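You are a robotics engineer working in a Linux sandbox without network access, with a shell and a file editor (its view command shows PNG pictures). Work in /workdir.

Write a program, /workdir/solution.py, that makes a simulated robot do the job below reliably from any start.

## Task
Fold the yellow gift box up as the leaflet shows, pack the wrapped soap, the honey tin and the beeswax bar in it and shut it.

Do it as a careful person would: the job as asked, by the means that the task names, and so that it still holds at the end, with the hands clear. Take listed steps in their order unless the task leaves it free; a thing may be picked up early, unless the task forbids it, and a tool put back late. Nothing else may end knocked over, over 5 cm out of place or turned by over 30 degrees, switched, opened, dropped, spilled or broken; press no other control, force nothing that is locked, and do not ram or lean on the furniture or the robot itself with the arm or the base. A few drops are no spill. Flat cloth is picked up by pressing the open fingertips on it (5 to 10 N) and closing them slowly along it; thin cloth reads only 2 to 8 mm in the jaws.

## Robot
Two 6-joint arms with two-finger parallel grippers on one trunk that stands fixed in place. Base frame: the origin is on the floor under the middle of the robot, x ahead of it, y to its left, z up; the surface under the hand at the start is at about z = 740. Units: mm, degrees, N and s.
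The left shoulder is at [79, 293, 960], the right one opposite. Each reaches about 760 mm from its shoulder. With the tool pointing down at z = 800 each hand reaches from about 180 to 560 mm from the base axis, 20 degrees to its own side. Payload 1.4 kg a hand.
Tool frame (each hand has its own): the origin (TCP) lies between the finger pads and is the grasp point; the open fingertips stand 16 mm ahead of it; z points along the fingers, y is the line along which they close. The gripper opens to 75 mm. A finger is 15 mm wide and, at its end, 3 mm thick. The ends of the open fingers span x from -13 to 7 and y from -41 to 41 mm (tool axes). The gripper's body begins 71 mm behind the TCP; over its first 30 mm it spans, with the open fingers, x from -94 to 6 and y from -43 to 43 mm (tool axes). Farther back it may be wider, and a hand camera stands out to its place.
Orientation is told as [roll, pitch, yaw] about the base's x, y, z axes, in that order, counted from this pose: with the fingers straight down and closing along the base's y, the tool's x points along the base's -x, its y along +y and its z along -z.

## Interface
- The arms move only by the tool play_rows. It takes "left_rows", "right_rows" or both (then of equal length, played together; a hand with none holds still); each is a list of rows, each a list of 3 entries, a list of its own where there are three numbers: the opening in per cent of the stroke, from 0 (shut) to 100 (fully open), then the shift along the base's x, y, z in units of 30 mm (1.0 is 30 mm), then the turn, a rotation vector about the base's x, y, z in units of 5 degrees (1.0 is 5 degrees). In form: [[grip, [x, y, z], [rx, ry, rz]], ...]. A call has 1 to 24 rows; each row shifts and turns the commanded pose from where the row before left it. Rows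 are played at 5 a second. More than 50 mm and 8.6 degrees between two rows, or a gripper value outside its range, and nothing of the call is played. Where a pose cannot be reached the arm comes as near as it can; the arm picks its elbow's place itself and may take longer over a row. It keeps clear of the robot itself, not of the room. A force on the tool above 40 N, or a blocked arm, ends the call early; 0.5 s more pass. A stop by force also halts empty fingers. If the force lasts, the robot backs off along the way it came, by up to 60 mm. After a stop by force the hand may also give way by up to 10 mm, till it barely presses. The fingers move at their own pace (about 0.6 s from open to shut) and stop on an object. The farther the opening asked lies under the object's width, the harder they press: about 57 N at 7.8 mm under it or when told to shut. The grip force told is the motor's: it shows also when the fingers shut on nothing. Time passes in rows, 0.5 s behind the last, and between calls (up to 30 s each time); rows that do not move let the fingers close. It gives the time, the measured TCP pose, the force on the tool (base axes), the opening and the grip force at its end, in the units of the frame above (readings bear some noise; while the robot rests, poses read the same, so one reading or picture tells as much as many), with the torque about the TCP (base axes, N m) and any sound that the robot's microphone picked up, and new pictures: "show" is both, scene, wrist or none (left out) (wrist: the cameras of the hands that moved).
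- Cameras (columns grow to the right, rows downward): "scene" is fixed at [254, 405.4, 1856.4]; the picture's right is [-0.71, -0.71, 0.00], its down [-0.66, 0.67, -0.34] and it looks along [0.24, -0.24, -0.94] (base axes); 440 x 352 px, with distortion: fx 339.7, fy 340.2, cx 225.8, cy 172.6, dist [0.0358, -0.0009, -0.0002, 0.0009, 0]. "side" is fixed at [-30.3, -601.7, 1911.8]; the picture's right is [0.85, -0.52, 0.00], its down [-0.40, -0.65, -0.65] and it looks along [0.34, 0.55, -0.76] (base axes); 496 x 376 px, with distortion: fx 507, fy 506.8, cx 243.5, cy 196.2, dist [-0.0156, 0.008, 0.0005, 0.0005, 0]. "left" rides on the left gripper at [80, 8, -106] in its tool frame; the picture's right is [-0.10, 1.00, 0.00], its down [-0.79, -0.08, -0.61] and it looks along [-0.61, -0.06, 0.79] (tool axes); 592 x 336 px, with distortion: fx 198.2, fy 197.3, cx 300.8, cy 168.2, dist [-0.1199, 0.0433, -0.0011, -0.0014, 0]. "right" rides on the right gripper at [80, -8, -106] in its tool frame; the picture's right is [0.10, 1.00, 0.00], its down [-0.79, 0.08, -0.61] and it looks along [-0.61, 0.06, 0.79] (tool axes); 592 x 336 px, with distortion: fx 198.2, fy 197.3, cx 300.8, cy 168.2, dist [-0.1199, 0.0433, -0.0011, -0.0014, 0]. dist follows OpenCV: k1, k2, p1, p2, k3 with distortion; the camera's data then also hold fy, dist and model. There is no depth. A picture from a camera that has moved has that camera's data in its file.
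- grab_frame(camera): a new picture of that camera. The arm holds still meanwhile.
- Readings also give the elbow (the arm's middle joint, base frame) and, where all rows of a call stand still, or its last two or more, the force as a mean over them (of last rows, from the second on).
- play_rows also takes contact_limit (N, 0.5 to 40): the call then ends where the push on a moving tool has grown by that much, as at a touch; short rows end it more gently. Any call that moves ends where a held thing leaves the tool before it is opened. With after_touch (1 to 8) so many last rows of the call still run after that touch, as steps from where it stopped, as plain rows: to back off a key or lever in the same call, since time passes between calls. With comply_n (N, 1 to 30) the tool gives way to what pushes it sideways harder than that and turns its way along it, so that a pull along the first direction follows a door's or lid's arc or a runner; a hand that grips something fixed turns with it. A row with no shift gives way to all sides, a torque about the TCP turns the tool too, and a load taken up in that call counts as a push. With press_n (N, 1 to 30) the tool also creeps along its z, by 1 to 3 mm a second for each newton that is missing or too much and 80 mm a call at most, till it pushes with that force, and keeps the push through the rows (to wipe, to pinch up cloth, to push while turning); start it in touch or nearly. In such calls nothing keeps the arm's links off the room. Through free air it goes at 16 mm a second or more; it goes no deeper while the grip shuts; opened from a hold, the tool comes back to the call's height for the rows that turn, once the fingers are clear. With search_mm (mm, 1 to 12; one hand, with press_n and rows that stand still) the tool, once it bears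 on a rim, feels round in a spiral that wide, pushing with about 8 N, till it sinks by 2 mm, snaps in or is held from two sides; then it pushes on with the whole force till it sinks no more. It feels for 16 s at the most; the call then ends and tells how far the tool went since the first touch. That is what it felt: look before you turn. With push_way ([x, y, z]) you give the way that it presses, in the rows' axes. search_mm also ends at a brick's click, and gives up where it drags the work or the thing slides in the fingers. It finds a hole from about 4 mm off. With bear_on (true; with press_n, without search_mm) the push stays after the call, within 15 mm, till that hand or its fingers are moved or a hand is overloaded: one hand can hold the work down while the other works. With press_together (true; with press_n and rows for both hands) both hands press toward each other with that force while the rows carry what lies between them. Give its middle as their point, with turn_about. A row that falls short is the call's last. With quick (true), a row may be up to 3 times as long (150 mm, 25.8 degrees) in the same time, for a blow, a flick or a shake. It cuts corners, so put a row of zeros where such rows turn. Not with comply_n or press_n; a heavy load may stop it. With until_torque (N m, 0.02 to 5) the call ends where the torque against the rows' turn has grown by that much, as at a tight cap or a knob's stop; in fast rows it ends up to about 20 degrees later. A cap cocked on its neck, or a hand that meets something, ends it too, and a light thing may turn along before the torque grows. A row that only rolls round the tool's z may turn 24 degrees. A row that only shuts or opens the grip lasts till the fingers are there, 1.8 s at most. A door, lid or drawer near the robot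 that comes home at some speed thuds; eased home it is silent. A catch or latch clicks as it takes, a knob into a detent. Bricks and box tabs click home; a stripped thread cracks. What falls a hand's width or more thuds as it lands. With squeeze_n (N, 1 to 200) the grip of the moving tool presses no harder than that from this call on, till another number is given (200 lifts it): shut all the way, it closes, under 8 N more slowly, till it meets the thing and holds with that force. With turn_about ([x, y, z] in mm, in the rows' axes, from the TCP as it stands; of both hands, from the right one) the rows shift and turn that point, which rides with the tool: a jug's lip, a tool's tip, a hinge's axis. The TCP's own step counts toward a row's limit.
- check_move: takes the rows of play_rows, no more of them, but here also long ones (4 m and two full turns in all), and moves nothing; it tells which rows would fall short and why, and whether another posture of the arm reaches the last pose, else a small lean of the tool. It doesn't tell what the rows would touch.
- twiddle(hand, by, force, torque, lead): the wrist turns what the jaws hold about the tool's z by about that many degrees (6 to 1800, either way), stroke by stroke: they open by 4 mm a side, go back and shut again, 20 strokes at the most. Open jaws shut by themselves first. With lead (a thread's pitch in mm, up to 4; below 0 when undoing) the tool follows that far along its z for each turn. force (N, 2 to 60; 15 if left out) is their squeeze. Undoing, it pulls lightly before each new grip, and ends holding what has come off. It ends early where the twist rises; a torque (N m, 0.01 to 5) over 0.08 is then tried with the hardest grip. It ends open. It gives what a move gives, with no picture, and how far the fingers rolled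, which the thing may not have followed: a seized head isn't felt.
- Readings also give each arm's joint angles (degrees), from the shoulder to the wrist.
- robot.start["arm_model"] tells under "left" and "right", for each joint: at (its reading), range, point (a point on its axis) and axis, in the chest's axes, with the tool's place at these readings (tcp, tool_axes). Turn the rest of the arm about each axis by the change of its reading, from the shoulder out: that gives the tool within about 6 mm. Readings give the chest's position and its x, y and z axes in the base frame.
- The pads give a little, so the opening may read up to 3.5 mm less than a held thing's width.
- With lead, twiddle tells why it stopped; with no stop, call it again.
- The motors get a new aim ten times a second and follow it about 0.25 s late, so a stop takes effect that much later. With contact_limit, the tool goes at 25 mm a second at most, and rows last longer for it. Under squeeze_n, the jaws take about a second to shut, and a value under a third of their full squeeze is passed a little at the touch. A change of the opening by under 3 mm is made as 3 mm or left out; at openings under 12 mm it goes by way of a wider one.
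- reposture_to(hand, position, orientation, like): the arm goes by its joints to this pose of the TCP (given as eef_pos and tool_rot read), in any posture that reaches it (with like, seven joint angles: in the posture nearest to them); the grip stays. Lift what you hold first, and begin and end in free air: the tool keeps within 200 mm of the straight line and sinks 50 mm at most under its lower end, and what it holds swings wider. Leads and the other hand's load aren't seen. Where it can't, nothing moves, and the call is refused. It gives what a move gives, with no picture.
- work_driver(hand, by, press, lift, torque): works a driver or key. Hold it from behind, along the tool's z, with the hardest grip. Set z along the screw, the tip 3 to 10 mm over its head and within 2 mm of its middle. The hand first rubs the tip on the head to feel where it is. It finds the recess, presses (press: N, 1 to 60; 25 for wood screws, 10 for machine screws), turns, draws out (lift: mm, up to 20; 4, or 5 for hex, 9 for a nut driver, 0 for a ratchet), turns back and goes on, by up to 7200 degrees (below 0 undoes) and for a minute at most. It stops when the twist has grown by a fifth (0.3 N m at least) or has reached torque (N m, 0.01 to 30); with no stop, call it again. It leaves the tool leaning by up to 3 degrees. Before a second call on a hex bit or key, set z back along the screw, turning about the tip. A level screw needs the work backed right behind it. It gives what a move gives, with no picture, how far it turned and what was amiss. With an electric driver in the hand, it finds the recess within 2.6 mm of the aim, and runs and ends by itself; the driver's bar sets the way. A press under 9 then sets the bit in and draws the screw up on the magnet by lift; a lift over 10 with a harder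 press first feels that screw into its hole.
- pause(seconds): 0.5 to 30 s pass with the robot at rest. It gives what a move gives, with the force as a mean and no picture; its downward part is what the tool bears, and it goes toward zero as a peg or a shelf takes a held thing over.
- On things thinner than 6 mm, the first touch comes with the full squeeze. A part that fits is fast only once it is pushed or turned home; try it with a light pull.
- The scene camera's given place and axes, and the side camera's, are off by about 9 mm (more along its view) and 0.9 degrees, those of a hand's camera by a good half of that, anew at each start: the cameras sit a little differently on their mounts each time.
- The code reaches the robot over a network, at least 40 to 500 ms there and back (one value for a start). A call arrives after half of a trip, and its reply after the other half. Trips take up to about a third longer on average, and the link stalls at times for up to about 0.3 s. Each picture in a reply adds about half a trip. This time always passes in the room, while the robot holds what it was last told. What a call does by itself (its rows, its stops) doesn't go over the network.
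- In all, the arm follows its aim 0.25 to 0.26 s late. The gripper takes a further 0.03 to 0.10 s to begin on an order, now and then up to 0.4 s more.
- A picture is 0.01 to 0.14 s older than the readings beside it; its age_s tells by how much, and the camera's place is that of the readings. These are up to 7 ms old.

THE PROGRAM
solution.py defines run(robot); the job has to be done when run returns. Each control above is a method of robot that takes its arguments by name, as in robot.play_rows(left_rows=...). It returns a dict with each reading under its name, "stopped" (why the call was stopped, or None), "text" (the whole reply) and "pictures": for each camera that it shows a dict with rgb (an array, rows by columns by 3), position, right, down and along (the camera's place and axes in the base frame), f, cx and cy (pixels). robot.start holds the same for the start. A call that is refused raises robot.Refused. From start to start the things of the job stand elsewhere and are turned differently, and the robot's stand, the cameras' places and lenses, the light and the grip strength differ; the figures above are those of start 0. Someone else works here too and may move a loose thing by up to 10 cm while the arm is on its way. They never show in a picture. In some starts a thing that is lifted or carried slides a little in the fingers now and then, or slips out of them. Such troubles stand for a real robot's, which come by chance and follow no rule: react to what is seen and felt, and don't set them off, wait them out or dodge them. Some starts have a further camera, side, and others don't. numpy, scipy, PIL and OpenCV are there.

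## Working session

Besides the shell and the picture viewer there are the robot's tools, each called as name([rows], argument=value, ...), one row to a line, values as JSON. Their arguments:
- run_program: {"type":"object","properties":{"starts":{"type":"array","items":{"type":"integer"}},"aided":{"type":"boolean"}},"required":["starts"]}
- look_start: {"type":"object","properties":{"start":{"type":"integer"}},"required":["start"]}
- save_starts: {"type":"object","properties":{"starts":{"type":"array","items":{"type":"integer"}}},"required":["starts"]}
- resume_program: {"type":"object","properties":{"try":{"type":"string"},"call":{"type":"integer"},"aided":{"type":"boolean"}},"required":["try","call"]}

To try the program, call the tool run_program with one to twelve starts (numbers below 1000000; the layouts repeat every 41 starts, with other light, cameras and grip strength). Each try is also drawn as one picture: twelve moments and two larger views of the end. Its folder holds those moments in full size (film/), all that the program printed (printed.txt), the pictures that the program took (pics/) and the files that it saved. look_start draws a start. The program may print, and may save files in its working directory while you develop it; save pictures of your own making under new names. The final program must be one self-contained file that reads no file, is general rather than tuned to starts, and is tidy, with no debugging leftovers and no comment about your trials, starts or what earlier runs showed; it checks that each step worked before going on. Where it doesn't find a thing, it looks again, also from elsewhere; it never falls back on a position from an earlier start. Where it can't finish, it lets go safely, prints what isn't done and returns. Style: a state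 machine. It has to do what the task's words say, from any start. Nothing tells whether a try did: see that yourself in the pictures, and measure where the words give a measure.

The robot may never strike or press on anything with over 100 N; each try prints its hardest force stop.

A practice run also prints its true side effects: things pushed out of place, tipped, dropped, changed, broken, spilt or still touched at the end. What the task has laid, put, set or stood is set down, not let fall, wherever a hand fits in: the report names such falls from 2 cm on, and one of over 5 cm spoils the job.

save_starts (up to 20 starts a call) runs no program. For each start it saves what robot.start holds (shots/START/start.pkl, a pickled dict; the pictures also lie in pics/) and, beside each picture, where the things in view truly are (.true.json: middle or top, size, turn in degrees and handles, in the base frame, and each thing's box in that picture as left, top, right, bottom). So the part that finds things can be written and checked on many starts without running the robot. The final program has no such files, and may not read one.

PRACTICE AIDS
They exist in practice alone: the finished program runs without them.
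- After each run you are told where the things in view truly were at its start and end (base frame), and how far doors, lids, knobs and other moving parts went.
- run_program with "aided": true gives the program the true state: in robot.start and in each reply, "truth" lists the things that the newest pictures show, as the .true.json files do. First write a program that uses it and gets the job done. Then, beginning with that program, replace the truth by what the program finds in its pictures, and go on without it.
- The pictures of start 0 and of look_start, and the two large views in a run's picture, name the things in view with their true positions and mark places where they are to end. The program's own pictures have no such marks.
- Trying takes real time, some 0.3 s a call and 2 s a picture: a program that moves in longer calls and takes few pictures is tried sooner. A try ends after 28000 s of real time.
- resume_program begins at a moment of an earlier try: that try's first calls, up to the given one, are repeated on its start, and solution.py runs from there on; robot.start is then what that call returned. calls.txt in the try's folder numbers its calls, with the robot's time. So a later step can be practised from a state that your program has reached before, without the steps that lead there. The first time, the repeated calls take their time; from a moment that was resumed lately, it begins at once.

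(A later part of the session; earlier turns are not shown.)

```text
truly, at the start (base frame, mm): yellow gift box middle [372.0, 303.0, 741.0], turned -106.0 degrees; wrapped soap middle [450.0, -169.0, 756.0], turned -124.0 degrees; yellow gift box inside top [376.0, 302.0, 743.0], turned -106.0 degrees; honey tin middle [298.0, -76.0, 757.0], turned -121.0 degrees; beeswax bar middle [375.0, -123.0, 756.0], turned -117.0 degrees; goods board middle [375.0, -123.0, 744.0], turned -121.0 degrees; yellow gift box right inner wall middle [315.0, 107.0, 741.0], turned to 0.0 degrees (shut 90.0, open 0.0); yellow gift box right wall top middle [326.0, 145.0, 741.0], turned to 0.0 degrees (shut 90.0, open 0.0); yellow gift box right front ear middle [259.0, 224.0, 741.0], turned to -0.0 degrees (shut 90.0, open 0.0); yellow gift box right outer wall middle [337.0, 183.0, 741.0], turned to -0.0 degrees (shut 90.0, open 0.0); yellow gift box front wall middle [288.0, 328.0, 741.0], turned to 0.0 degrees (shut 90.0, open 0.0); yellow gift box right back ear middle [425.0, 175.0, 741.0], turned to 0.0 degrees (shut 90.0, open 0.0); yellow gift box back wall middle [457.0, 278.0, 741.0], turned to -0.0 degrees (shut 90.0, open 0.0); yellow gift box right lid wing middle [509.0, 155.0, 741.0], turned to 0.0 degrees (shut 90.0, open 0.0); yellow gift box left front ear middle [319.0, 431.0, 741.0], turned to -0.0 degrees (shut 90.0, open 0.0); yellow gift box left outer wall middle [407.0, 423.0, 741.0], turned to -0.0 degrees (shut 90.0, open 0.0)
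truly, at the end (base frame, mm): yellow gift box middle [369.0, 304.0, 742.0], turned -107.0 degrees; wrapped soap middle [450.0, -169.0, 756.0], turned -124.0 degrees; yellow gift box inside top [373.0, 303.0, 743.0], turned -107.0 degrees; honey tin middle [298.0, -76.0, 757.0], turned -121.0 degrees; beeswax bar middle [375.0, -123.0, 756.0], turned -117.0 degrees; yellow gift box front wall middle [286.0, 329.0, 753.0], turned to 18.0 degrees (shut 90.0, open 0.0); yellow gift box left front ear middle [319.0, 431.0, 752.0], turned to 0.1 degrees (shut 90.0, open 0.0); yellow gift box left outer wall middle [405.0, 423.0, 742.0], turned to 0.4 degrees (shut 90.0, open 0.0); yellow gift box right front ear middle [256.0, 225.0, 752.0], turned to 0.0 degrees (shut 90.0, open 0.0); yellow gift box left wall top middle [416.0, 462.0, 742.0], turned to -0.0 degrees (shut 90.0, open 0.0); yellow gift box back wall middle [453.0, 278.0, 742.0], turned to -0.1 degrees (shut 90.0, open 0.0); yellow gift box right outer wall middle [333.0, 184.0, 742.0], turned to 0.4 degrees (shut 90.0, open 0.0); yellow gift box left back ear middle [483.0, 382.0, 742.0], turned to 0.0 degrees (shut 90.0, open 0.0); yellow gift box left inner wall middle [428.0, 499.0, 742.0], turned to -0.0 degrees (shut 90.0, open 0.0); yellow gift box right wall top middle [321.0, 146.0, 742.0], turned to -0.0 degrees (shut 90.0, open 0.0); yellow gift box right back ear middle [420.0, 176.0, 742.0], turned to 0.0 degrees (shut 90.0, open 0.0)
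truly, parts that move: yellow gift box right inner wall turns from 90 (shut) to 0 (open) degrees: 0 at the start, 0 to 0 on the way, 0 at the end; yellow gift box right wall top turns from 90 (shut) to 0 (open) degrees: 0 at the start, 0 to 0 on the way, -0 at the end; yellow gift box right front ear turns from 90 (shut) to 0 (open) degrees: -0 at the start, -0 to -0 on the way, 0 at the end; yellow gift box right outer wall turns from 90 (shut) to 0 (open) degrees: -0 at the start, -0 to 2.4 on the way, 0.4 at the end; yellow gift box front wall turns from 90 (shut) to 0 (open) degrees: 0 at the start, 0 to 42.1 on the way, 18 at the end; yellow gift box right back ear turns from 90 (shut) to 0 (open) degrees: 0 at the start, 0 to 0 on the way, 0 at the end; yellow gift box back wall turns from 90 (shut) to 0 (open) degrees: -0 at the start, -1.1 to -0 on the way, -0.1 at the end; yellow gift box right lid wing turns from 90 (shut) to 0 (open) degrees: 0 at the start, 0 to 0 on the way, 0 at the end
Trouble in creasing the front wall: a move was cut short: out of reach
Trouble in withdrawing: the left hand cannot reach that far
Trouble in creasing the front wall: a move was cut short: out of reach
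Trouble in withdrawing: the left hand cannot reach that far
Trouble in creasing the front wall: a move was cut short: out of reach
Trouble in withdrawing: the left hand cannot reach that far
Trouble in creasing the front wall: a move was cut short: out of reach
stopped: too many troubles
t 215 in CREASE_FRONT

start 16: the program ran to its end; ended at 578 s after 372 calls; force stops 0; side effects: gift box left back ear is still touched; gift box right side is still touched; picture: runs/059_start16/film.png
truly, at the start (base frame, mm): yellow gift box middle [362.0, 196.0, 741.0], turned -96.0 degrees; wrapped soap middle [534.0, -36.0, 756.0], turned -5.0 degrees; yellow gift box inside top [366.0, 195.0, 743.0], turned -96.0 degrees; honey tin middle [529.0, -214.0, 757.0], turned -2.0 degrees; beeswax bar middle [531.0, -124.0, 756.0], turned 2.0 degrees; yellow gift box front wall middle [274.0, 205.0, 741.0], turned to 0.0 degrees (shut 90.0, open 0.0); yellow gift box left outer wall middle [374.0, 320.0, 741.0], turned to -0.0 degrees (shut 90.0, open 0.0); yellow gift box back wall middle [449.0, 187.0, 741.0], turned to -0.0 degrees (shut 90.0, open 0.0); yellow gift box left front ear middle [287.0, 312.0, 741.0], turned to -0.0 degrees (shut 90.0, open 0.0); yellow gift box left back ear middle [459.0, 294.0, 741.0], turned to 0.0 degrees (shut 90.0, open 0.0); yellow gift box left wall top middle [378.0, 360.0, 741.0], turned to 0.0 degrees (shut 90.0, open 0.0); yellow gift box right outer wall middle [349.0, 71.0, 741.0], turned to -0.0 degrees (shut 90.0, open 0.0); yellow gift box right front ear middle [265.0, 97.0, 741.0], turned to -0.0 degrees (shut 90.0, open 0.0); yellow gift box right back ear middle [437.0, 80.0, 741.0], turned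 to 0.0 degrees (shut 90.0, open 0.0); yellow gift box left inner wall middle [382.0, 399.0, 741.0], turned to 0.0 degrees (shut 90.0, open 0.0); yellow gift box lid middle [535.0, 178.0, 741.0], turned to -0.0 degrees (shut 90.0, open 0.0)
truly, at the end (base frame, mm): yellow gift box middle [496.0, 167.0, 742.0], turned -72.0 degrees; wrapped soap middle [534.0, -36.0, 756.0], turned -5.0 degrees; yellow gift box inside top [500.0, 168.0, 743.0], turned -72.0 degrees; honey tin middle [529.0, -214.0, 757.0], turned -2.0 degrees; beeswax bar middle [531.0, -124.0, 756.0], turned 2.0 degrees; yellow gift box right inner wall middle [521.0, 89.0, 817.0], turned to 69.4 degrees (shut 90.0, open 0.0); yellow gift box right wall top middle [532.0, 55.0, 811.0], turned to 41.1 degrees (shut 90.0, open 0.0); yellow gift box left back ear middle [499.0, 257.0, 777.0], turned to 89.2 degrees (shut 90.0, open 0.0); yellow gift box right outer wall middle [527.0, 68.0, 775.0], turned to 65.3 degrees (shut 90.0, open 0.0); yellow gift box right back ear middle [550.0, 94.0, 777.0], turned to 86.8 degrees (shut 90.0, open 0.0); yellow gift box right front ear middle [488.0, 76.0, 780.0], turned to 91.2 degrees (shut 90.0, open 0.0); yellow gift box left front ear middle [435.0, 241.0, 780.0], turned to 79.3 degrees (shut 90.0, open 0.0); yellow gift box left outer wall middle [460.0, 282.0, 758.0], turned to 27.5 degrees (shut 90.0, open 0.0); yellow gift box left wall top middle [449.0, 316.0, 777.0], turned to 1.2 degrees (shut 90.0, open 0.0); yellow gift box right lid wing middle [580.0, 85.0, 864.0], turned to 5.3 degrees (shut 90.0, open 0.0); yellow gift box left lid wing middle [519.0, 283.0, 863.0], turned to 1.1 degrees (shut 90.0, open 0.0)
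truly, parts that move: yellow gift box front wall turns from 90 (shut) to 0 (open) degrees: 0 at the start, 0 to 141.4 on the way, 79.1 at the end; yellow gift box left outer wall turns from 90 (shut) to 0 (open) degrees: -0 at the start, -0 to 66.9 on the way, 27.5 at the end; yellow gift box back wall turns from 90 (shut) to 0 (open) degrees: -0 at the start, -2.5 to 88 on the way, 68 at the end; yellow gift box left front ear turns from 90 (shut) to 0 (open) degrees: -0 at the start, -12.9 to 136.9 on the way, 79.3 at the end; yellow gift box left back ear turns from 90 (shut) to 0 (open) degrees: 0 at the start, 0 to 127.5 on the way, 89.2 at the end; yellow gift box left wall top turns from 90 (shut) to 0 (open) degrees: 0 at the start, 0 to 8 on the way, 1.2 at the end; yellow gift box right outer wall turns from 90 (shut) to 0 (open) degrees: -0 at the start, -0 to 90.2 on the way, 65.3 at the end; yellow gift box right front ear turns from 90 (shut) to 0 (open) degrees: -0 at the start, -12.9 to 156.8 on the way, 91.2 at the end
Trouble in rolling a side wall in: the tab did not click
Trouble in rolling a side wall in: the box does not look as expected
Trouble in bending a side flap up: the left fingers are 0.0 mm apart, not 0.8 to 5
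Trouble in rolling a side wall in: the right hand cannot reach that far
stopped: too many troubles
t 578 in ROLL_WALL -1

start 2: the program ran to its end; ended at 665 s after 436 calls; force stops 0; side effects: none; picture: runs/059_start2/film.png
truly, at the start (base frame, mm): yellow gift box middle [486.0, 298.0, 741.0], turned -77.0 degrees; wrapped soap middle [531.0, -65.0, 756.0], turned 14.0 degrees; yellow gift box inside top [490.0, 299.0, 743.0], turned -77.0 degrees; honey tin middle [582.0, -236.0, 757.0], turned 17.0 degrees; beeswax bar middle [556.0, -150.0, 756.0], turned 21.0 degrees; yellow gift box front wall middle [401.0, 279.0, 741.0], turned to -0.0 degrees (shut 90.0, open 0.0); yellow gift box right front ear middle [425.0, 174.0, 741.0], turned to -0.0 degrees (shut 90.0, open 0.0); yellow gift box left front ear middle [379.0, 384.0, 741.0], turned to -0.0 degrees (shut 90.0, open 0.0); yellow gift box right outer wall middle [514.0, 176.0, 741.0], turned to -0.0 degrees (shut 90.0, open 0.0); yellow gift box right wall top middle [522.0, 137.0, 741.0], turned to 0.0 degrees (shut 90.0, open 0.0); yellow gift box right inner wall middle [531.0, 99.0, 741.0], turned to 0.0 degrees (shut 90.0, open 0.0); yellow gift box left outer wall middle [459.0, 420.0, 741.0], turned to -0.0 degrees (shut 90.0, open 0.0); yellow gift box left wall top middle [451.0, 459.0, 741.0], turned to 0.0 degrees (shut 90.0, open 0.0); yellow gift box right back ear middle [594.0, 211.0, 741.0], turned to 0.0 degrees (shut 90.0, open 0.0); yellow gift box back wall middle [572.0, 317.0, 741.0], turned to -0.0 degrees (shut 90.0, open 0.0); goods board middle [556.0, -150.0, 744.0], turned 17.0 degrees
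truly, at the end (base frame, mm): yellow gift box inside top [529.0, 152.0, 743.0], turned -32.0 degrees; yellow gift box left wall top middle [455.0, 194.0, 815.0], turned to 81.4 degrees (shut 90.0, open 0.0); yellow gift box left outer wall middle [452.0, 196.0, 778.0], turned to 89.7 degrees (shut 90.0, open 0.0); yellow gift box left inner wall middle [458.0, 192.0, 780.0], turned to 97.9 degrees (shut 90.0, open 0.0)
truly, parts that move: yellow gift box front wall turns from 90 (shut) to 0 (open) degrees: -0 at the start, -0 to 143.4 on the way, 89.3 at the end; yellow gift box right front ear turns from 90 (shut) to 0 (open) degrees: -0 at the start, -18.6 to 139.6 on the way, 89.5 at the end; yellow gift box left front ear turns from 90 (shut) to 0 (open) degrees: -0 at the start, -18.6 to 139.2 on the way, 89.5 at the end; yellow gift box right outer wall turns from 90 (shut) to 0 (open) degrees: -0 at the start, -0 to 90.3 on the way, 89.7 at the end; yellow gift box right wall top turns from 90 (shut) to 0 (open) degrees: 0 at the start, 0 to 82.9 on the way, 78.3 at the end; yellow gift box right inner wall turns from 90 (shut) to 0 (open) degrees: 0 at the start, 0 to 109.9 on the way, 101 at the end; yellow gift box left outer wall turns from 90 (shut) to 0 (open) degrees: -0 at the start, -0 to 90.3 on the way, 89.7 at the end; yellow gift box left wall top turns from 90 (shut) to 0 (open) degrees: 0 at the start, 0 to 99.5 on the way, 81.4 at the end
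The box is folded, packed and shut.
t 664 in DONE

start 7: the program ran to its end; ended at 801 s after 400 calls; force stops 0; side effects: gift box left side is still touched; gift box left inner is still touched; picture: runs/059_start7/film.png
truly, at the start (base frame, mm): yellow gift box middle [465.0, 347.0, 741.0], turned -100.0 degrees; wrapped soap middle [545.0, -52.0, 756.0], turned 74.0 degrees; yellow gift box inside top [469.0, 347.0, 743.0], turned -100.0 degrees; honey tin middle [719.0, -90.0, 757.0], turned 77.0 degrees; beeswax bar middle [631.0, -71.0, 756.0], turned 81.0 degrees; yellow gift box right front ear middle [360.0, 257.0, 741.0], turned to -0.0 degrees (shut 90.0, open 0.0); yellow gift box front wall middle [379.0, 363.0, 741.0], turned to -0.0 degrees (shut 90.0, open 0.0); yellow gift box right outer wall middle [442.0, 224.0, 741.0], turned to -0.0 degrees (shut 90.0, open 0.0); yellow gift box right wall top middle [435.0, 185.0, 741.0], turned to 0.0 degrees (shut 90.0, open 0.0); yellow gift box right inner wall middle [428.0, 147.0, 741.0], turned to 0.0 degrees (shut 90.0, open 0.0); yellow gift box right back ear middle [531.0, 226.0, 741.0], turned to 0.0 degrees (shut 90.0, open 0.0); yellow gift box left front ear middle [399.0, 469.0, 741.0], turned to -0.0 degrees (shut 90.0, open 0.0); yellow gift box back wall middle [552.0, 332.0, 741.0], turned to -0.0 degrees (shut 90.0, open 0.0); yellow gift box left outer wall middle [487.0, 470.0, 741.0], turned to -0.0 degrees (shut 90.0, open 0.0); yellow gift box left wall top middle [494.0, 510.0, 741.0], turned to 0.0 degrees (shut 90.0, open 0.0); yellow gift box left back ear middle [569.0, 438.0, 741.0], turned to 0.0 degrees (shut 90.0, open 0.0)
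truly, at the end (base frame, mm): yellow gift box middle [458.0, 154.0, 742.0], turned -101.0 degrees; wrapped soap middle [456.0, 132.0, 752.0], turned -9.0 degrees; yellow gift box inside top [462.0, 153.0, 743.0], turned -101.0 degrees; honey tin middle [460.0, 136.0, 769.0], turned 82.0 degrees; beeswax bar middle [466.0, 183.0, 751.0], turned -9.0 degrees; yellow gift box left wall top middle [474.0, 238.0, 815.0], turned to 81.9 degrees (shut 90.0, open 0.0); yellow gift box left front ear middle [445.0, 243.0, 777.0], turned to 89.5 degrees (shut 90.0, open 0.0); yellow gift box left outer wall middle [474.0, 241.0, 778.0], turned to 89.7 degrees (shut 90.0, open 0.0); yellow gift box left back ear middle [502.0, 232.0, 777.0], turned to 89.5 degrees (shut 90.0, open 0.0); yellow gift box left lid wing middle [533.0, 245.0, 863.0], turned to 1.2 degrees (shut 90.0, open 0.0); yellow gift box front wall middle [407.0, 164.0, 778.0], turned to 89.3 degrees (shut 90.0, open 0.0); yellow gift box back wall middle [509.0, 144.0, 778.0], turned to 89.3 degrees (shut 90.0, open 0.0); yellow gift box lid middle [515.0, 143.0, 864.0], turned to -5.7 degrees (shut 90.0, open 0.0); yellow gift box right inner wall middle [442.0, 74.0, 780.0], turned to 101.6 degrees (shut 90.0, open 0.0); yellow gift box right wall top middle [442.0, 70.0, 815.0], turned to 77.7 degrees (shut 90.0, open 0.0); yellow gift box right outer wall middle [441.0, 67.0, 778.0], turned to 89.7 degrees (shut 90.0, open 0.0)
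truly, parts that move: yellow gift box right front ear turns from 90 (shut) to 0 (open) degrees: -0 at the start, -6.8 to 142.2 on the way, 89.5 at the end; yellow gift box front wall turns from 90 (shut) to 0 (open) degrees: -0 at the start, -0 to 138.4 on the way, 89.3 at the end; yellow gift box right outer wall turns from 90 (shut) to 0 (open) degrees: -0 at the start, -0 to 90.3 on the way, 89.7 at the end; yellow gift box right wall top turns from 90 (shut) to 0 (open) degrees: 0 at the start, -0.4 to 80 on the way, 77.7 at the end; yellow gift box right inner wall turns from 90 (shut) to 0 (open) degrees: 0 at the start, -0.7 to 111.8 on the way, 101.6 at the end; yellow gift box right back ear turns from 90 (shut) to 0 (open) degrees: 0 at the start, 0 to 126.6 on the way, 89.5 at the end; yellow gift box left front ear turns from 90 (shut) to 0 (open) degrees: -0 at the start, -6.8 to 139.8 on the way, 89.5 at the end; yellow gift box back wall turns from 90 (shut) to 0 (open) degrees: -0 at the start, -0.7 to 89.3 on the way, 89.3 at the end
Trouble in raising the front wall: a move was cut short: stopped in row 12 (right hand): the arm was blocked; the commanded pose is now the measured one
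Trouble in raising the front wall: a move was cut short: stopped in row 12 (right hand): the arm was blocked; the commanded pose is now the measured one
Trouble in raising the front wall: a move was cut short: stopped in row 12 (right hand): the arm was blocked; the commanded pose is now the measured one
stopped: time cap
t 801 in CREASE_TUCK
```

```bash
cd /workdir; for s in 30 26 11 13 25 16 21 3 2 39 7; do echo "== $s"; grep -E "RAISE_BACK|ROLL_WALL|CREASE_FLAP|FOLD_EARS" runs/059_start$s/log.txt | head -6 | sed -E 's/\{.*\}//; s/ +/ /g' | cut -c1-150; done; cat d15.py
```

```text
== 30
 73 122.1 RAISE_BACK at [466. 84. -10.] | true F80
100 168.8 FOLD_EARS -1 at [434. 204. -32.] | true F80 B63 Rw4
131 208.8 CREASE_FLAP -1 at [438. 202. -9.] | true Rfe83 F89 Rbe72 B54 Rw4 Lid-5
147 231.8 FOLD_EARS 1 at [438. 205. -9.] | true Rfe83 F89 Ro35 Rbe72 B54 Rw4 Lid-5
181 277.9 CREASE_FLAP 1 at [458. 178. 9.] | true Rfe83 F90 Lfe81 Ro29 Rbe72 B53 Rw4 Lbe72 Lid-5
197 300.7 ROLL_WALL -1 at [458. 175. 9.] | true Rfe83 F90 Lfe84 Ro29 Lo34 Rbe72 B53 Rw4 Lbe72 Lid-5
== 26
 74 134.8 RAISE_BACK at [494. 256. -35.] | true F81
102 184.6 FOLD_EARS -1 at [436. 283. -32.] | true F81 B68 Rw5 Lid-5
133 228.2 CREASE_FLAP -1 at [461. 283. -10.] | true Rfe81 F89 Rbe73 B57 Rw5 Lid-10
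149 253.0 FOLD_EARS 1 at [459. 283. -11.] | true Rfe83 Ro35 F89 Rbe73 B57 Rw5 Lid-10
175 295.1 CREASE_FLAP 1 at [436. 159. 10.] | true Rfe83 Ro28 F90 Rbe73 B57 Rw5 Lbe72 Lid-10
191 319.5 ROLL_WALL -1 at [446. 147. 9.] | true Rfe81 Ro26 F89 Rbe73 B57 Rw5 Lt34 Lbe72 Lid-10
== 11
103 190.2 RAISE_BACK at [396. 275. -13.] | true F82
130 233.3 FOLD_EARS -1 at [372. 301. -22.] | true B61 F82 Rw4
160 269.5 CREASE_FLAP -1 at [399. 321. 1.] | true B52 F89 Rbe72 Rfe80 Rw4
178 294.3 FOLD_EARS 1 at [362. 340. 10.] | true B52 F89 Ro33 Rbe72 Rfe82 Rw4
213 344.3 CREASE_FLAP 1 at [340. 37. -11.] | true B52 F89 Ro24 Rbe71 Rfe80 Lbe72 Lfe78 Rw4
232 373.1 ROLL_WALL -1 at [439. 224. 21.] | true B52 F89 Ro26 Rbe71 Rfe80 Lo36 Lbe73 Lfe82 Rw4
== 13
 72 113.7 RAISE_BACK at [471. 255. -54.] | true F83
 99 159.3 FOLD_EARS -1 at [459. 265. -31.] | true Rw6 B62 F83 Lid3
129 198.6 CREASE_FLAP -1 at [460. 281. -9.] | true Rbe72 Rfe79 Rw6 B53 F89
145 221.0 FOLD_EARS 1 at [456. 281. -10.] | true Ro35 Rbe72 Rfe83 Rw6 B53 F89
182 273.7 CREASE_FLAP 1 at [455. 181. 10.] | true Ro24 Rbe72 Rfe80 Rw6 B53 F89 Lfe83 Lbe74
198 296.2 ROLL_WALL -1 at [459. 179. 10.] | true Ro24 Rbe72 Rfe80 Rw6 B53 F89 Lfe83 Lo34 Lbe74
== 25
118 211.6 RAISE_BACK at [429. 159. 28.] | true F83 Lfe-5 Rfe-5
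146 265.2 FOLD_EARS -1 at [455. 37. 42.] | true F83 Lfe-5 Rfe-5 B63 Lw4 Lid5
178 306.9 CREASE_FLAP -1 at [420. 163. 10.] | true F89 Lfe-5 Rfe79 B55 Rbe73 Lw4
194 329.2 FOLD_EARS 1 at [421. 165. 11.] | true F88 Lfe-5 Rfe82 Ro36 B55 Rbe73 Lw4
226 371.8 CREASE_FLAP 1 at [422. 164. 10.] | true F89 Lfe80 Rfe80 Ro27 B54 Lbe73 Rbe73 Lw4
242 394.2 ROLL_WALL -1 at [422. 162. 10.] | true F89 Lfe82 Rfe80 Lo35 Ro26 B54 Lbe73 Rbe73 Lw4
== 16
 82 143.0 RAISE_BACK at [414. 196. -6.] | true F82
110 191.0 FOLD_EARS -1 at [373. 302. -22.] | true F82 B62 Rw5
141 229.7 CREASE_FLAP -1 at [400. 302. -0.] | true F89 B54 Rfe80 Rbe72 Rw5
157 251.5 FOLD_EARS 1 at [400. 302. -0.] | true F89 B54 Ro35 Rfe83 Rbe72 Rw5
191 302.6 CREASE_FLAP 1 at [359. 40. -10.] | true F89 B54 Lfe78 Lbe73 Ro25 Rfe80 Rbe72 Lid-3 Rw5
207 325.1 ROLL_WALL -1 at [360. 38. -11.] | true F89 Lo34 B53 Lfe82 Lbe73 Ro26 Rfe80 Rbe72 Lid-3 Rw5
== 21
 73 132.9 RAISE_BACK at [482. 221. -4.] | true F84 Rfe-8 Lfe-8
100 181.5 FOLD_EARS -1 at [453. 263. -32.] | true F84 Rfe-8 Lfe-8 B63 Rw4
131 225.8 CREASE_FLAP -1 at [500. 264. -19.] | true F89 Rfe81 Lfe-8 B54 Rbe72 Lid-5 Rw4
147 250.6 FOLD_EARS 1 at [498. 263. -20.] | true F89 Rfe83 Lfe-8 Ro35 B55 Rbe72 Lid-5 Rw4
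184 307.1 CREASE_FLAP 1 at [458. 177. 9.] | true F90 Rfe83 Lfe80 Ro30 B54 Rbe72 Lbe73 Lid-5 Rw4
200 331.8 ROLL_WALL -1 at [460. 178. 9.] | true F89 Rfe82 Lfe83 Ro29 Lo35 B54 Rbe72 Lbe73 Lid-5 Rw4
== 3
 72 111.2 RAISE_BACK at [502. 237. -45.] | true Rfe-3 F83 Lfe-3
100 159.7 FOLD_EARS -1 at [392. 299. -22.] | true Rfe-3 F83 B62 Rw5 Lfe-3 Lid4
131 199.0 CREASE_FLAP -1 at [417. 301. -1.] | true Rfe80 Rbe73 F90 B54 Rw5 Lfe-3
147 221.0 FOLD_EARS 1 at [417. 303. -0.] | true Ro34 Rfe83 Rbe73 F89 B54 Rw5 Lfe-3
179 269.3 CREASE_FLAP 1 at [439. 161. 9.] | true Ro26 Rfe80 Rbe73 F89 B54 Rw5 Lfe80 Lbe71
195 291.6 ROLL_WALL -1 at [440. 160. 10.] | true Ro26 Rfe80 Rbe73 F89 B54 Rw5 Lfe82 Lo34 Lbe71
== 2
 86 152.5 RAISE_BACK at [478. 256. 10.] | true F84 Rfe-7 Lfe-7
113 199.6 FOLD_EARS -1 at [457. 283. -31.] | true F84 Rfe-7 Lfe-7 B62 Lid3 Rw5
144 239.2 CREASE_FLAP -1 at [442. 302. -9.] | true F89 Rfe81 Lfe-7 Rbe72 B53 Rw5
160 261.9 FOLD_EARS 1 at [440. 303. -10.] | true F89 Rfe82 Lfe-7 Ro34 Rbe72 B53 Rw5
198 315.2 CREASE_FLAP 1 at [439. 181. 10.] | true F89 Rfe81 Lfe79 Ro26 Rbe72 B52 Lbe72 Rw5
214 339.0 ROLL_WALL -1 at [440. 179. 10.] | true F89 Rfe81 Lfe82 Ro26 Lo35 Rbe72 B52 Lbe72 Rw5
== 39
118 215.2 RAISE_BACK at [476. 213. -14.] | true Rfe-7 F84 Lfe-7
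145 262.7 FOLD_EARS -1 at [432. 284. -32.] | true Rfe-7 F84 Lfe-7 B63 Rw4
175 304.9 CREASE_FLAP -1 at [442. 283. -9.] | true Rfe82 F89 Lfe-7 Rbe74 B54 Rw4 Lid-5
191 329.1 FOLD_EARS 1 at [439. 281. -9.] | true Rfe83 F89 Ro36 Lfe-7 Rbe74 B54 Rw4 Lid-5
227 384.4 CREASE_FLAP 1 at [457. 180. 9.] | true Rfe82 F89 Ro29 Lfe81 Rbe73 B54 Lbe72 Rw4 Lid-6
243 408.5 ROLL_WALL -1 at [459. 180. 10.] | true Rfe82 F89 Ro29 Lfe83 Rbe73 B54 Lo36 Lbe72 Rw4 Lid-6
== 7
119 251.2 RAISE_BACK at [485. 345. -14.] | true F81
146 313.1 FOLD_EARS -1 at [434. 323. -32.] | true F81 B64 Rw4
177 365.9 CREASE_FLAP -1 at [400. 322. 1.] | true Rfe83 F89 Rbe74 B55 Lid-5 Rw4
193 394.0 FOLD_EARS 1 at [398. 321. 0.] | true Rfe83 F89 Ro35 Rbe74 B55 Lid-5 Rw4
228 458.1 CREASE_FLAP 1 at [458. 182. 10.] | true Rfe83 F89 Ro29 Rbe74 Lfe80 B54 Lbe73 Lid-5 Rw4
244 486.4 ROLL_WALL -1 at [458. 179. 10.] | true Rfe83 F89 Ro29 Rbe73 Lfe83 B54 Lo34 Lbe73 Lid-5 Rw4
from rec import *
for d in sorted(glob.glob('runs/%s_start*'%sys.argv[1])):
    if len(sys.argv)>2 and d.split('start')[1] not in sys.argv[2:]: continue
    R=Run(d[5:]);log=open(d+'/log.txt').read().splitlines()
    for l in log:
        if 'begin' in l and 'roll_wall' in l:
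            n0=int(l.split()[0]);h=l.split()[3];side=1 if h=='left' else -1
            ks=[n for n in range(n0,min(n0+25,len(R.recs))) if R.recs[n][2].get('squeeze_n')==10]
            if not ks: print(d,l);continue
            print(d[14:],h,ks[0],'F%.0f B%.0f'%tuple(R.truth(ks[0])[1][k] for k in('front','back')),end='');s=''
            for n in range(ks[0]-2,min(ks[0]+5,len(R.recs))):
                if h+'_rows' not in R.recs[n][2]: continue
                rd=R.readings(n);B=R.belief(n);ax,o=table_frame(B.place);A=B.true_posture(side,read_joints(rd,side));tip=(A.tcp+A.axes@TIP-o)@ax;F=R.truth(n)[1]
                s+=' | g%.1f y%.0f z%.0f f%.0f %.0f,%.0f,%.0f%s'%(rd[h+'_finger_gap'],abs(tip[1]),tip[2],rd[h+'_wrist_force'][2],*(F[SIDE[side]+k] for k in('outer','top','inner')),' C'*('click' in R.recs[n][3]['text']))
                if 'click' in R.recs[n][3]['text']: break
            print(s)
```

```bash
cd /workdir; for s in 26 13 3; do echo "== $s"; n=$(grep -m1 "begin right roll_wall" runs/059_start$s/log.txt | awk '{print $1}'); awk -v n=$n '$1>=n-4 && $1<=n+24' runs/059_start$s/trace.txt | grep -v "look\|fit" | sed -E 's/ +/ /g; s/ box\[.*//' | cut -c1-130 | head -19; done
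```

```text
== 26
193 323.6 grab_ scene g-1.0/-1.0
194 323.6 grab_ left g-1.0/-1.0
195 326.0 play_ L5 g41.2/2.3 B48 Lw-2
196 327.4 play_ L1 60 g2.0/2.3 B46 Lbe67 Lw-2
197 328.7 play_ L3 g2.0/2.6 B55 Lbe84
197 328.7 begin right roll_wall []
198 329.9 play_ R2 g2.0/2.3
199 331.8 play_ R5 200 g2.0/32.5 F82 Lbe82 Lid-11
200 335.8 play_ R16 g2.0/6.7
201 335.8 grab_ scene g-1.0/-1.0
202 335.8 grab_ right g-1.0/-1.0
203 341.6 play_ R22 g2.0/61.8 Rfe88 Rt5 Ri4 Ro86 Rbe87 B56 Lbe84
204 344.0 play_ L8 g2.3/61.8 Ro81 Rbe86 B72 Lo0 Lbe85
205 348.5 play_ R19 g2.3/40.0 Rfe89 Rt76 Ri72 Ro89 Rbe89 B70
206 351.3 play_ R10 g2.0/8.4 Rt68 Ri112 Ro90 Rbe90 B71 Lbe88
207 352.6 play_ R3 10 g2.3/9.0 
208 355.1 play_ R9 3 g2.3/10.1 Rt70 Ri110
209 356.9 play_ R5 g2.3/10.1 
210 360.4 play_ R14 200 g2.0/8.4 Rt68 Ri112 Lbe88
== 13
202 301.8 play_ L5 g41.1/2.2 B52 Lw0 
203 303.0 play_ L1 60 g1.9/2.2 Lbe80
204 304.3 play_ L3 g1.9/2.2 B66 Lbe89 
204 304.3 begin right roll_wall []
205 305.3 play_ R2 g1.9/2.2 Ro26 B67 F88
206 307.1 play_ R5 200 g1.9/32.6 B66 
207 310.8 play_ R15 g1.9/6.7 F83 
210 316.3 play_ R22 g1.9/61.8 Ri4 Rt5 Ro82 Lbe89
211 318.6 play_ L7 g1.9/61.8 B88
212 323.0 play_ R19 g1.9/40.0 Ri78 Rt68 Ro90 Rbe90 Rfe90
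213 325.6 play_ R10 g1.9/8.5 Ri112 
214 326.8 play_ R3 10 g1.9/8.9 
215 329.3 play_ R9 3 g1.9/9.2 Ri111 Rt69 
216 330.9 play_ R5 g1.9/9.2 
217 334.4 play_ R14 200 g1.9/8.5 Ri114 Rt66
218 335.6 play_ R3 10 g1.9/8.9 
219 338.0 play_ R9 3 g1.9/9.2 Ri112 Rt68
220 339.9 play_ R5 g1.9/9.2 
221 343.3 play_ R14 200 g1.9/8.1 Ri114 Rt66
== 3
199 297.1 play_ L5 g41.2/2.4 Lw0 
200 298.3 play_ L1 60 g2.1/2.4 Lbe77 
201 299.6 play_ L3 g2.0/2.4 B66 Lbe89 
201 299.6 begin right roll_wall []
202 300.6 play_ R2 g2.0/2.4 
203 302.4 play_ R5 200 g2.0/32.3 Lfe80 
204 306.2 play_ R16 g2.0/6.9 F84 
207 311.7 play_ R22 g2.0/61.9 Ro82 Rt5 Ri4 Lbe90
208 313.7 play_ L7 g2.0/61.9 B88 
209 318.2 play_ R19 g2.1/40.0 Ro90 Rfe90 Rt77 Ri68 Rbe90 
210 320.8 play_ R10 g2.1/8.5 Rt69 Ri111
211 322.0 play_ R3 10 g2.1/9.0 
212 324.5 play_ R9 3 g2.1/9.5 Rt78 Ri102 
213 326.1 play_ R5 g2.1/9.4 Rt79 Ri102 
214 329.6 play_ R14 200 g2.1/8.7 Rt78 Ri103 Lbe91
215 330.8 play_ R3 10 g2.1/9.2 
216 333.7 play_ R9 3 g2.1/9.7 Rt79 Ri101 
217 335.3 play_ R5 g2.1/9.7 Rt80 Ri100 
218 338.7 play_ R14 200 g2.1/8.5 Rt81 Ri100 Lo32 heard: click
```

```bash
cd /workdir; sed -n 236,338p src/a_geom.py; cat tp.py
```

```text
CARD = 3.0
WALL_X, WALL_Y, RIM = 51.5, 88.3, 73.0
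SIDE = {LEFT: "left ", RIGHT: "right "}


class Panel:
    """A panel of the flat blank, hinged to its parent along a line through `pivot`."""

    def __init__(self, parent, pivot, outward, outline):
        self.parent, self.pivot, self.hinge = parent, vec(*pivot, 0), np.cross(vec(*outward, 0), Z)
        corners = np.c_[outline, np.zeros(len(outline))]
        if np.cross(corners, np.roll(corners, -1, 0))[:, 2].sum() < 0:
            corners = corners[::-1]
        rim, edge, normals = [], [], []
        for a, b in zip(corners, np.roll(corners, -1, 0)):
            length = norm(b - a)
            rim += list(np.linspace(a, b, math.ceil(length / 14), endpoint=False))
            for s in np.arange(3, length - 2, 6):
                edge.append(a + (b - a) * s / length)
                normals.append(np.cross(b - a, Z) / length)
        self.rim, self.edge, self.normals = np.array(rim), np.array(edge), np.array(normals)
        self.bounds = ConvexHull(corners[:, :2]).equations
        spans = [np.arange(low + 7, high, 14) for low, high in zip(corners.min(0)[:2], corners.max(0)[:2])]
        grid = np.array(list(itertools.product(*spans, [0]))).reshape(-1, 3)
        self.cloud = np.vstack([self.rim, grid[self.covers(grid)]])

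    def covers(self, points):
        return (points[:, :2] @ self.bounds[:, :2].T + self.bounds[:, 2]).max(1) < 0


def cut_blank():
    def both(half):
        return half + [(x, -y) for x, y in half[::-1]]

    panels = {
        "floor": Panel(None, (0, 0), (1, 0), both([(-WALL_X, WALL_Y), (WALL_X, WALL_Y)])),
        "front": Panel("floor", (-WALL_X, 0), (-1, 0),
                       both([(-WALL_X, 84.9), (-125, 84.9), (-125, 10), (-116, 4)])),
        "back": Panel("floor", (WALL_X, 0), (1, 0), both([(WALL_X, 84.9), (124.7, 84.9)])),
        "lid": Panel("back", (124.7, 0), (1, 0), both([(124.7, 77), (224, 77)])),
        "tuck": Panel("lid", (224, 0), (1, 0), both([(224, 73.5), (277, 71), (287, 63), (291, 52)])),
    }
    ear = [(53.5, 84.9), (53.5, 126), (58, 132), (106, 132), (121.8, 108), (122.5, 84.9)]
    wing = [(127, 77), (127, 86), (137, 111), (153, 130), (168, 140.5), (186, 141.5), (193, 140),
            (214, 80), (215, 77)]
    for side, prefix in SIDE.items():
        for name, parent, hinge, outline in (
                ("front ear", "front", 84.9, [(-x, y) for x, y in ear]),
                ("back ear", "back", 84.9, ear),
                ("wing", "lid", 77, wing),
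                ("outer", "floor", WALL_Y, [(-52.5, WALL_Y), (52.5, WALL_Y), (52.5, 161.4), (-52.5, 161.4)]),
                ("top", prefix + "outer", 161.4, [(-52.5, 161.4), (52.5, 161.4), (52.5, 168.1), (-52.5, 168.1)]),
                ("inner", prefix + "top", 168.1, [(-48.3, 168.1), (48.3, 168.1), (46, 240), (-46, 240)])):
            panels[prefix + name] = Panel(parent, (0, side * hinge), (0, side),
                                          [(x, side * y) for x, y in outline])
    return panels


PANELS = cut_blank()
FOLDS = [name for name in PANELS if name != "floor"]


def lineage(name):
    """The folds that carry a panel, from its own down to the floor."""
    return [] if name == "floor" else [name] + lineage(PANELS[name].parent)


def panel_frame(folds, name):
    """Turn and shift that take a panel from the flat blank to its place in the box's frame."""
    axes, shift = np.eye(3), np.zeros(3)
    for fold in lineage(name):
        panel = PANELS[fold]
        turn = rot(panel.hinge * folds.get(fold, 0))
        axes, shift = turn @ axes, turn @ (shift - panel.pivot) + panel.pivot
    return axes, shift + CARD / 2 * Z


def on_panel(folds, name, x, y, inward=0):
    axes, shift = panel_frame(folds, name)
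    return axes @ vec(x, y, inward) + shift


def panel_normal(folds, name):
    return panel_frame(folds, name)[0][:, 2]


def panel_points(folds, part):
    """For each panel its `rim` or `cloud` points in the box's frame."""
    frames = ((getattr(panel, part), *panel_frame(folds, name)) for name, panel in PANELS.items())
    return [points @ axes.T + shift for points, axes, shift in frames]


def hidden(folds, eye, points):
    """Which points the card hides from an eye, all in the box's frame."""
    result = np.zeros(len(points), bool)
    for name, panel in PANELS.items():
        axes, shift = panel_frame(folds, name)
        start, ends = (eye - shift) @ axes, (points - shift) @ axes
        beyond = ends[:, 2] * np.sign(start[2]) < -CARD
        share = start[2] / np.where(beyond, start[2] - ends[:, 2], 1)
        result |= beyond & panel.covers(start + (ends - start) * share[:, None])
    return result
from rec import *
def tips(name,n0,n1,sides=(1,-1),frame=None):
    R=Run(name)
    for n in range(n0,n1+1):
        _,c,a,r=R.recs[n]
        if c=='grab_frame': continue
        B=R.belief(n);rd=R.readings(n);ax,o=table_frame(B.place if frame is None else frame);pl,F=R.truth(n);_,F0=R.truth(n-1);s=''
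        for side in sides:
            h=HAND[side]
            if c=='play_rows' and h+'_rows' not in a: continue
            A=B.true_posture(side,read_joints(rd,side));tip=(A.tcp+A.axes@TIP-o)@ax;z=ax.T@A.axes[:,2];y=ax.T@A.axes[:,1]
            s+=' %s tip%s z%s y%s g%.1f F%s'%(h[0].upper(),tip,(z*100).round().astype(int),(y*100).round().astype(int),rd[h+'_finger_gap'],(vec(*rd[h+'_wrist_force'])@ax).round().astype(int))
        ch=' '.join('%s%.0f'%(SH(k),v) for k,v in F.items() if abs(v-F0[k])>.5)
        if s: print(n,c[:2],s,ch,'CLICK'*('click' in r['text']),'STOP'*bool(r['stopped']))
if __name__=='__main__':
    for a in sys.argv[1:]:
        p=a.split(':');print('==',a);tips(p[0] if '_' in p[0] else sorted(glob.glob('runs/*_start'+p[0]))[-1][5:],int(p[1]),int(p[2]),{'L':(1,),'R':(-1,)}.get(p[3] if len(p)>3 else '',(1,-1)))
```

```bash
cd /workdir; python3 tp.py 13:212:231:R | cut -c1-150; python3 d15.py 059 | cut -c1-260
```

```text
== 13:212:231:R
212 pl  R tip[  9.  -69.5  33.3] z[ 55   1 -84] y[  0 100   0] g40.0 F[3 3 1] Rfe90 Rbe90 Ro90 Rt68 Ri78  
213 pl  R tip[  9.8 -83.3  23. ] z[ 54   0 -84] y[  0 100   1] g8.5 F[4 4 0] Ri112  
214 pl  R tip[  9.8 -83.3  23.1] z[ 55   1 -84] y[  0 100   1] g8.9 F[4 3 0]   
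215 pl  R tip[  2.  -82.7   7.3] z[ 51   1 -86] y[  0 100   2] g9.2 F[ 4  3 13] Rt69 Ri111  
216 pl  R tip[  2.1 -82.8   7.3] z[ 51   1 -86] y[  0 100   2] g9.2 F[ 4  3 13]   
217 pl  R tip[  6.3 -83.7  27.4] z[ 53   0 -85] y[  0 100   0] g8.5 F[5 4 0] Rt66 Ri114  
218 pl  R tip[  6.1 -83.7  27.3] z[ 53   1 -85] y[  0 100   0] g8.9 F[0 0 0]   
219 pl  R tip[ -3.8 -84.3   7. ] z[ 49   1 -87] y[  0 100   1] g9.2 F[ 2  2 10] Rt68 Ri112  
220 pl  R tip[ -3.9 -84.2   6.9] z[ 49   1 -87] y[  0 100   1] g9.2 F[ 3  2 10]   
221 pl  R tip[  6.5 -84.5  19.2] z[ 53   0 -85] y[  0 100   0] g8.1 F[3 2 1] Rt66 Ri114  
222 pl  R tip[  6.4 -84.4  19.2] z[ 53   0 -85] y[  0 100   0] g8.9 F[3 3 1]   
223 pl  R tip[  0.5 -84.2   6.9] z[ 51   1 -86] y[ -1 100   0] g9.2 F[ 1  2 13] Rt70 Ri110  
224 pl  R tip[  0.5 -84.2   6.7] z[ 51   1 -86] y[ -1 100   1] g9.2 F[-1  1 14]   
225 pl  R tip[  5.  -84.4  24.9] z[ 53   0 -85] y[  0 100   0] g8.1 F[4 3 1] Rt65 Ri115  
226 pl  R tip[  4.6 -84.3  24.9] z[ 53   1 -85] y[  0 100   1] g8.9 F[3 3 0]   
227 pl  R tip[ -5.6 -84.3   6.7] z[ 49   1 -87] y[ -1 100   1] g9.2 F[1 0 9] Rt68 Ri112  
228 pl  R tip[ -5.5 -84.6   6.5] z[ 49   1 -87] y[ -1 100   1] g9.2 F[-1 -1 10] Rt68 Ri112  
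229 pl  R tip[  4.4 -84.9  20.5] z[ 53   0 -85] y[  0 100  -1] g8.1 F[1 2 0] Rt66 Ri114  
230 pl  R tip[  4.5 -85.1  20.5] z[ 53   0 -85] y[  0 100  -1] g8.9 F[2 3 0]   
231 pl  R tip[ -3.4 -85.    6.5] z[ 50   1 -87] y[ -1 100   0] g9.2 F[ 0  0 12] Rt69 Ri111  
11 right 251 F82 B88 | g39.5 y69 z31 f1 90,68,80 | g8.4 y83 z20 f0 90,68,112 | g9.1 y83 z20 f0 90,68,112 | g9.1 y84 z9 f14 90,69,111 | g9.1 y84 z8 f17 90,69,111 | g8.4 y82 z26 f0 90,65,115 | g8.8 y83 z26 f0 90,65,115
runs/059_start11 294 484.3   begin right roll_wall []
runs/059_start11 330 547.9   begin right roll_wall []
13 right 214 F83 B88 | g40.0 y70 z33 f1 90,68,78 | g8.5 y83 z23 f0 90,68,112 | g8.9 y83 z23 f0 90,68,112 | g9.2 y83 z7 f13 90,69,111 | g9.2 y83 z7 f13 90,69,111 | g8.5 y84 z27 f-0 90,66,114 | g8.9 y84 z27 f-0 90,66,114
runs/059_start13 266 424.8 TROUBLE the box does not look as expected ['roll_wall', 'station', 'bring', 'hold', 'f', 'begin', 'f', 'look']
runs/059_start13 277 444.9 TROUBLE the box does not look as expected ['roll_wall', 'station', 'bring', 'hold', 'f', 'begin', 'f', 'look']
16 right 226 F83 B88 | g39.5 y68 z34 f1 90,69,78 | g8.4 y82 z21 f-0 90,68,112 | g9.1 y82 z21 f0 90,68,112 | g9.5 y83 z11 f14 90,70,110 | g9.1 y83 z11 f15 90,70,110 | g8.4 y82 z24 f0 90,67,113 | g9.1 y82 z24 f-0 90,67,113
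runs/059_start16 264 429.6 TROUBLE the box does not look as expected ['roll_wall', 'hold', 'f', 'begin', 'f', 'look']
runs/059_start16 365 566.0   begin right roll_wall []
2 right 233 F84 B88 | g39.9 y70 z35 f1 90,83,62 | g8.4 y84 z28 f2 90,70,110 | g9.1 y84 z28 f2 90,70,110 | g9.5 y86 z7 f14 90,82,98 C
2 left 248 F88 B88 | g39.9 y69 z33 f4 90,100,45 | g8.4 y83 z25 f5 90,71,110 | g9.1 y83 z25 f5 90,71,110 | g9.5 y83 z8 f8 90,83,97 C
21 right 216 F85 B88 | g39.8 y69 z35 f1 90,88,57 | g8.4 y83 z28 f2 90,69,111 | g9.0 y83 z28 f2 90,69,111 | g9.4 y84 z7 f12 90,82,98 C
21 left 231 F88 B88 | g39.8 y69 z33 f3 90,99,46 | g8.4 y82 z26 f4 90,70,110 | g9.0 y82 z26 f4 90,70,110 | g9.2 y82 z10 f12 90,84,96 C
25 right 258 F84 B87 | g40.3 y71 z35 f1 90,69,77 | g8.1 y84 z24 f1 90,68,112 | g8.9 y84 z24 f0 90,68,112 | g9.2 y84 z9 f12 90,69,111 | g9.2 y84 z9 f15 90,69,111 | g8.5 y84 z25 f-2 90,67,113 | g8.9 y84 z25 f-1 90,67,113
25 right 314 F84 B63 | g31.8 y74 z61 f9 91,-12,132 | g9.6 y82 z59 f7 90,39,130 | g10.4 y82 z59 f5 90,43,127 | g11.8 y85 z7 f10 90,57,121 | g11.8 y86 z7 f11 90,57,120 | g8.1 y86 z19 f0 90,57,123 | g8.9 y86 z19 f0 90,59,121
26 right 207 F82 B71 | g40.0 y64 z33 f1 89,76,72 | g8.4 y76 z21 f2 90,68,112 | g9.0 y76 z21 f2 90,68,112 | g10.1 y76 z8 f15 90,70,110 | g10.1 y76 z7 f14 90,70,110 | g8.4 y79 z23 f0 90,68,112 | g9.0 y79 z23 f0 90,68,112
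3 right 211 F84 B88 | g40.0 y69 z35 f0 90,77,68 | g8.5 y83 z28 f2 90,69,111 | g9.0 y83 z28 f2 90,69,111 | g9.5 y84 z9 f13 90,78,102 | g9.4 y83 z8 f14 90,79,102 | g8.7 y82 z28 f1 90,78,103 | g9.2 y83 z28 f-0 90,78,103
3 left 232 F88 B88 | g40.5 y70 z32 f2 90,100,46 | g8.5 y83 z27 f7 90,70,110 | g9.0 y83 z27 f7 90,71,110 | g9.2 y84 z11 f10 90,83,97 C
30 right 214 F81 B88 | g40.2 y71 z33 f1 90,70,75 | g8.5 y85 z24 f2 90,68,112 | g9.0 y85 z24 f1 90,68,112 | g9.4 y84 z7 f13 90,70,110 | g9.4 y84 z7 f14 90,71,109 | g8.5 y86 z26 f-0 90,66,114 | g9.0 y87 z26 f-1 90,66,114
runs/059_start30 258 409.2   begin right roll_wall []
runs/059_start30 298 478.8 TROUBLE the box does not look as expected ['roll_wall', 'hold', 'f', 'begin', 'f', 'look']
39 right 259 F84 B88 | g40.5 y71 z36 f0 90,89,54 | g8.4 y83 z28 f2 90,68,112 | g8.9 y83 z28 f2 90,68,112 | g9.3 y83 z7 f12 90,82,98 C
39 left 275 F88 B88 | g15.4 y80 z28 f7 90,75,97 | g8.6 y85 z31 f0 90,70,110 | g8.9 y85 z31 f0 90,70,110 | g9.3 y86 z21 f9 90,81,100 C
7 right 263 F81 B88 | g39.8 y69 z34 f-0 90,73,73 | g8.4 y83 z29 f2 90,68,112 | g9.0 y83 z29 f4 90,68,112 | g9.2 y85 z9 f14 90,76,104 | g9.2 y85 z9 f14 90,77,103 | g8.4 y83 z25 f-0 90,80,100 C
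7 left 280 F88 B88 | g40.0 y71 z33 f3 90,100,45 | g8.4 y85 z26 f4 90,70,110 | g9.0 y85 z26 f4 90,70,110 | g9.5 y85 z11 f9 90,83,97 C
```

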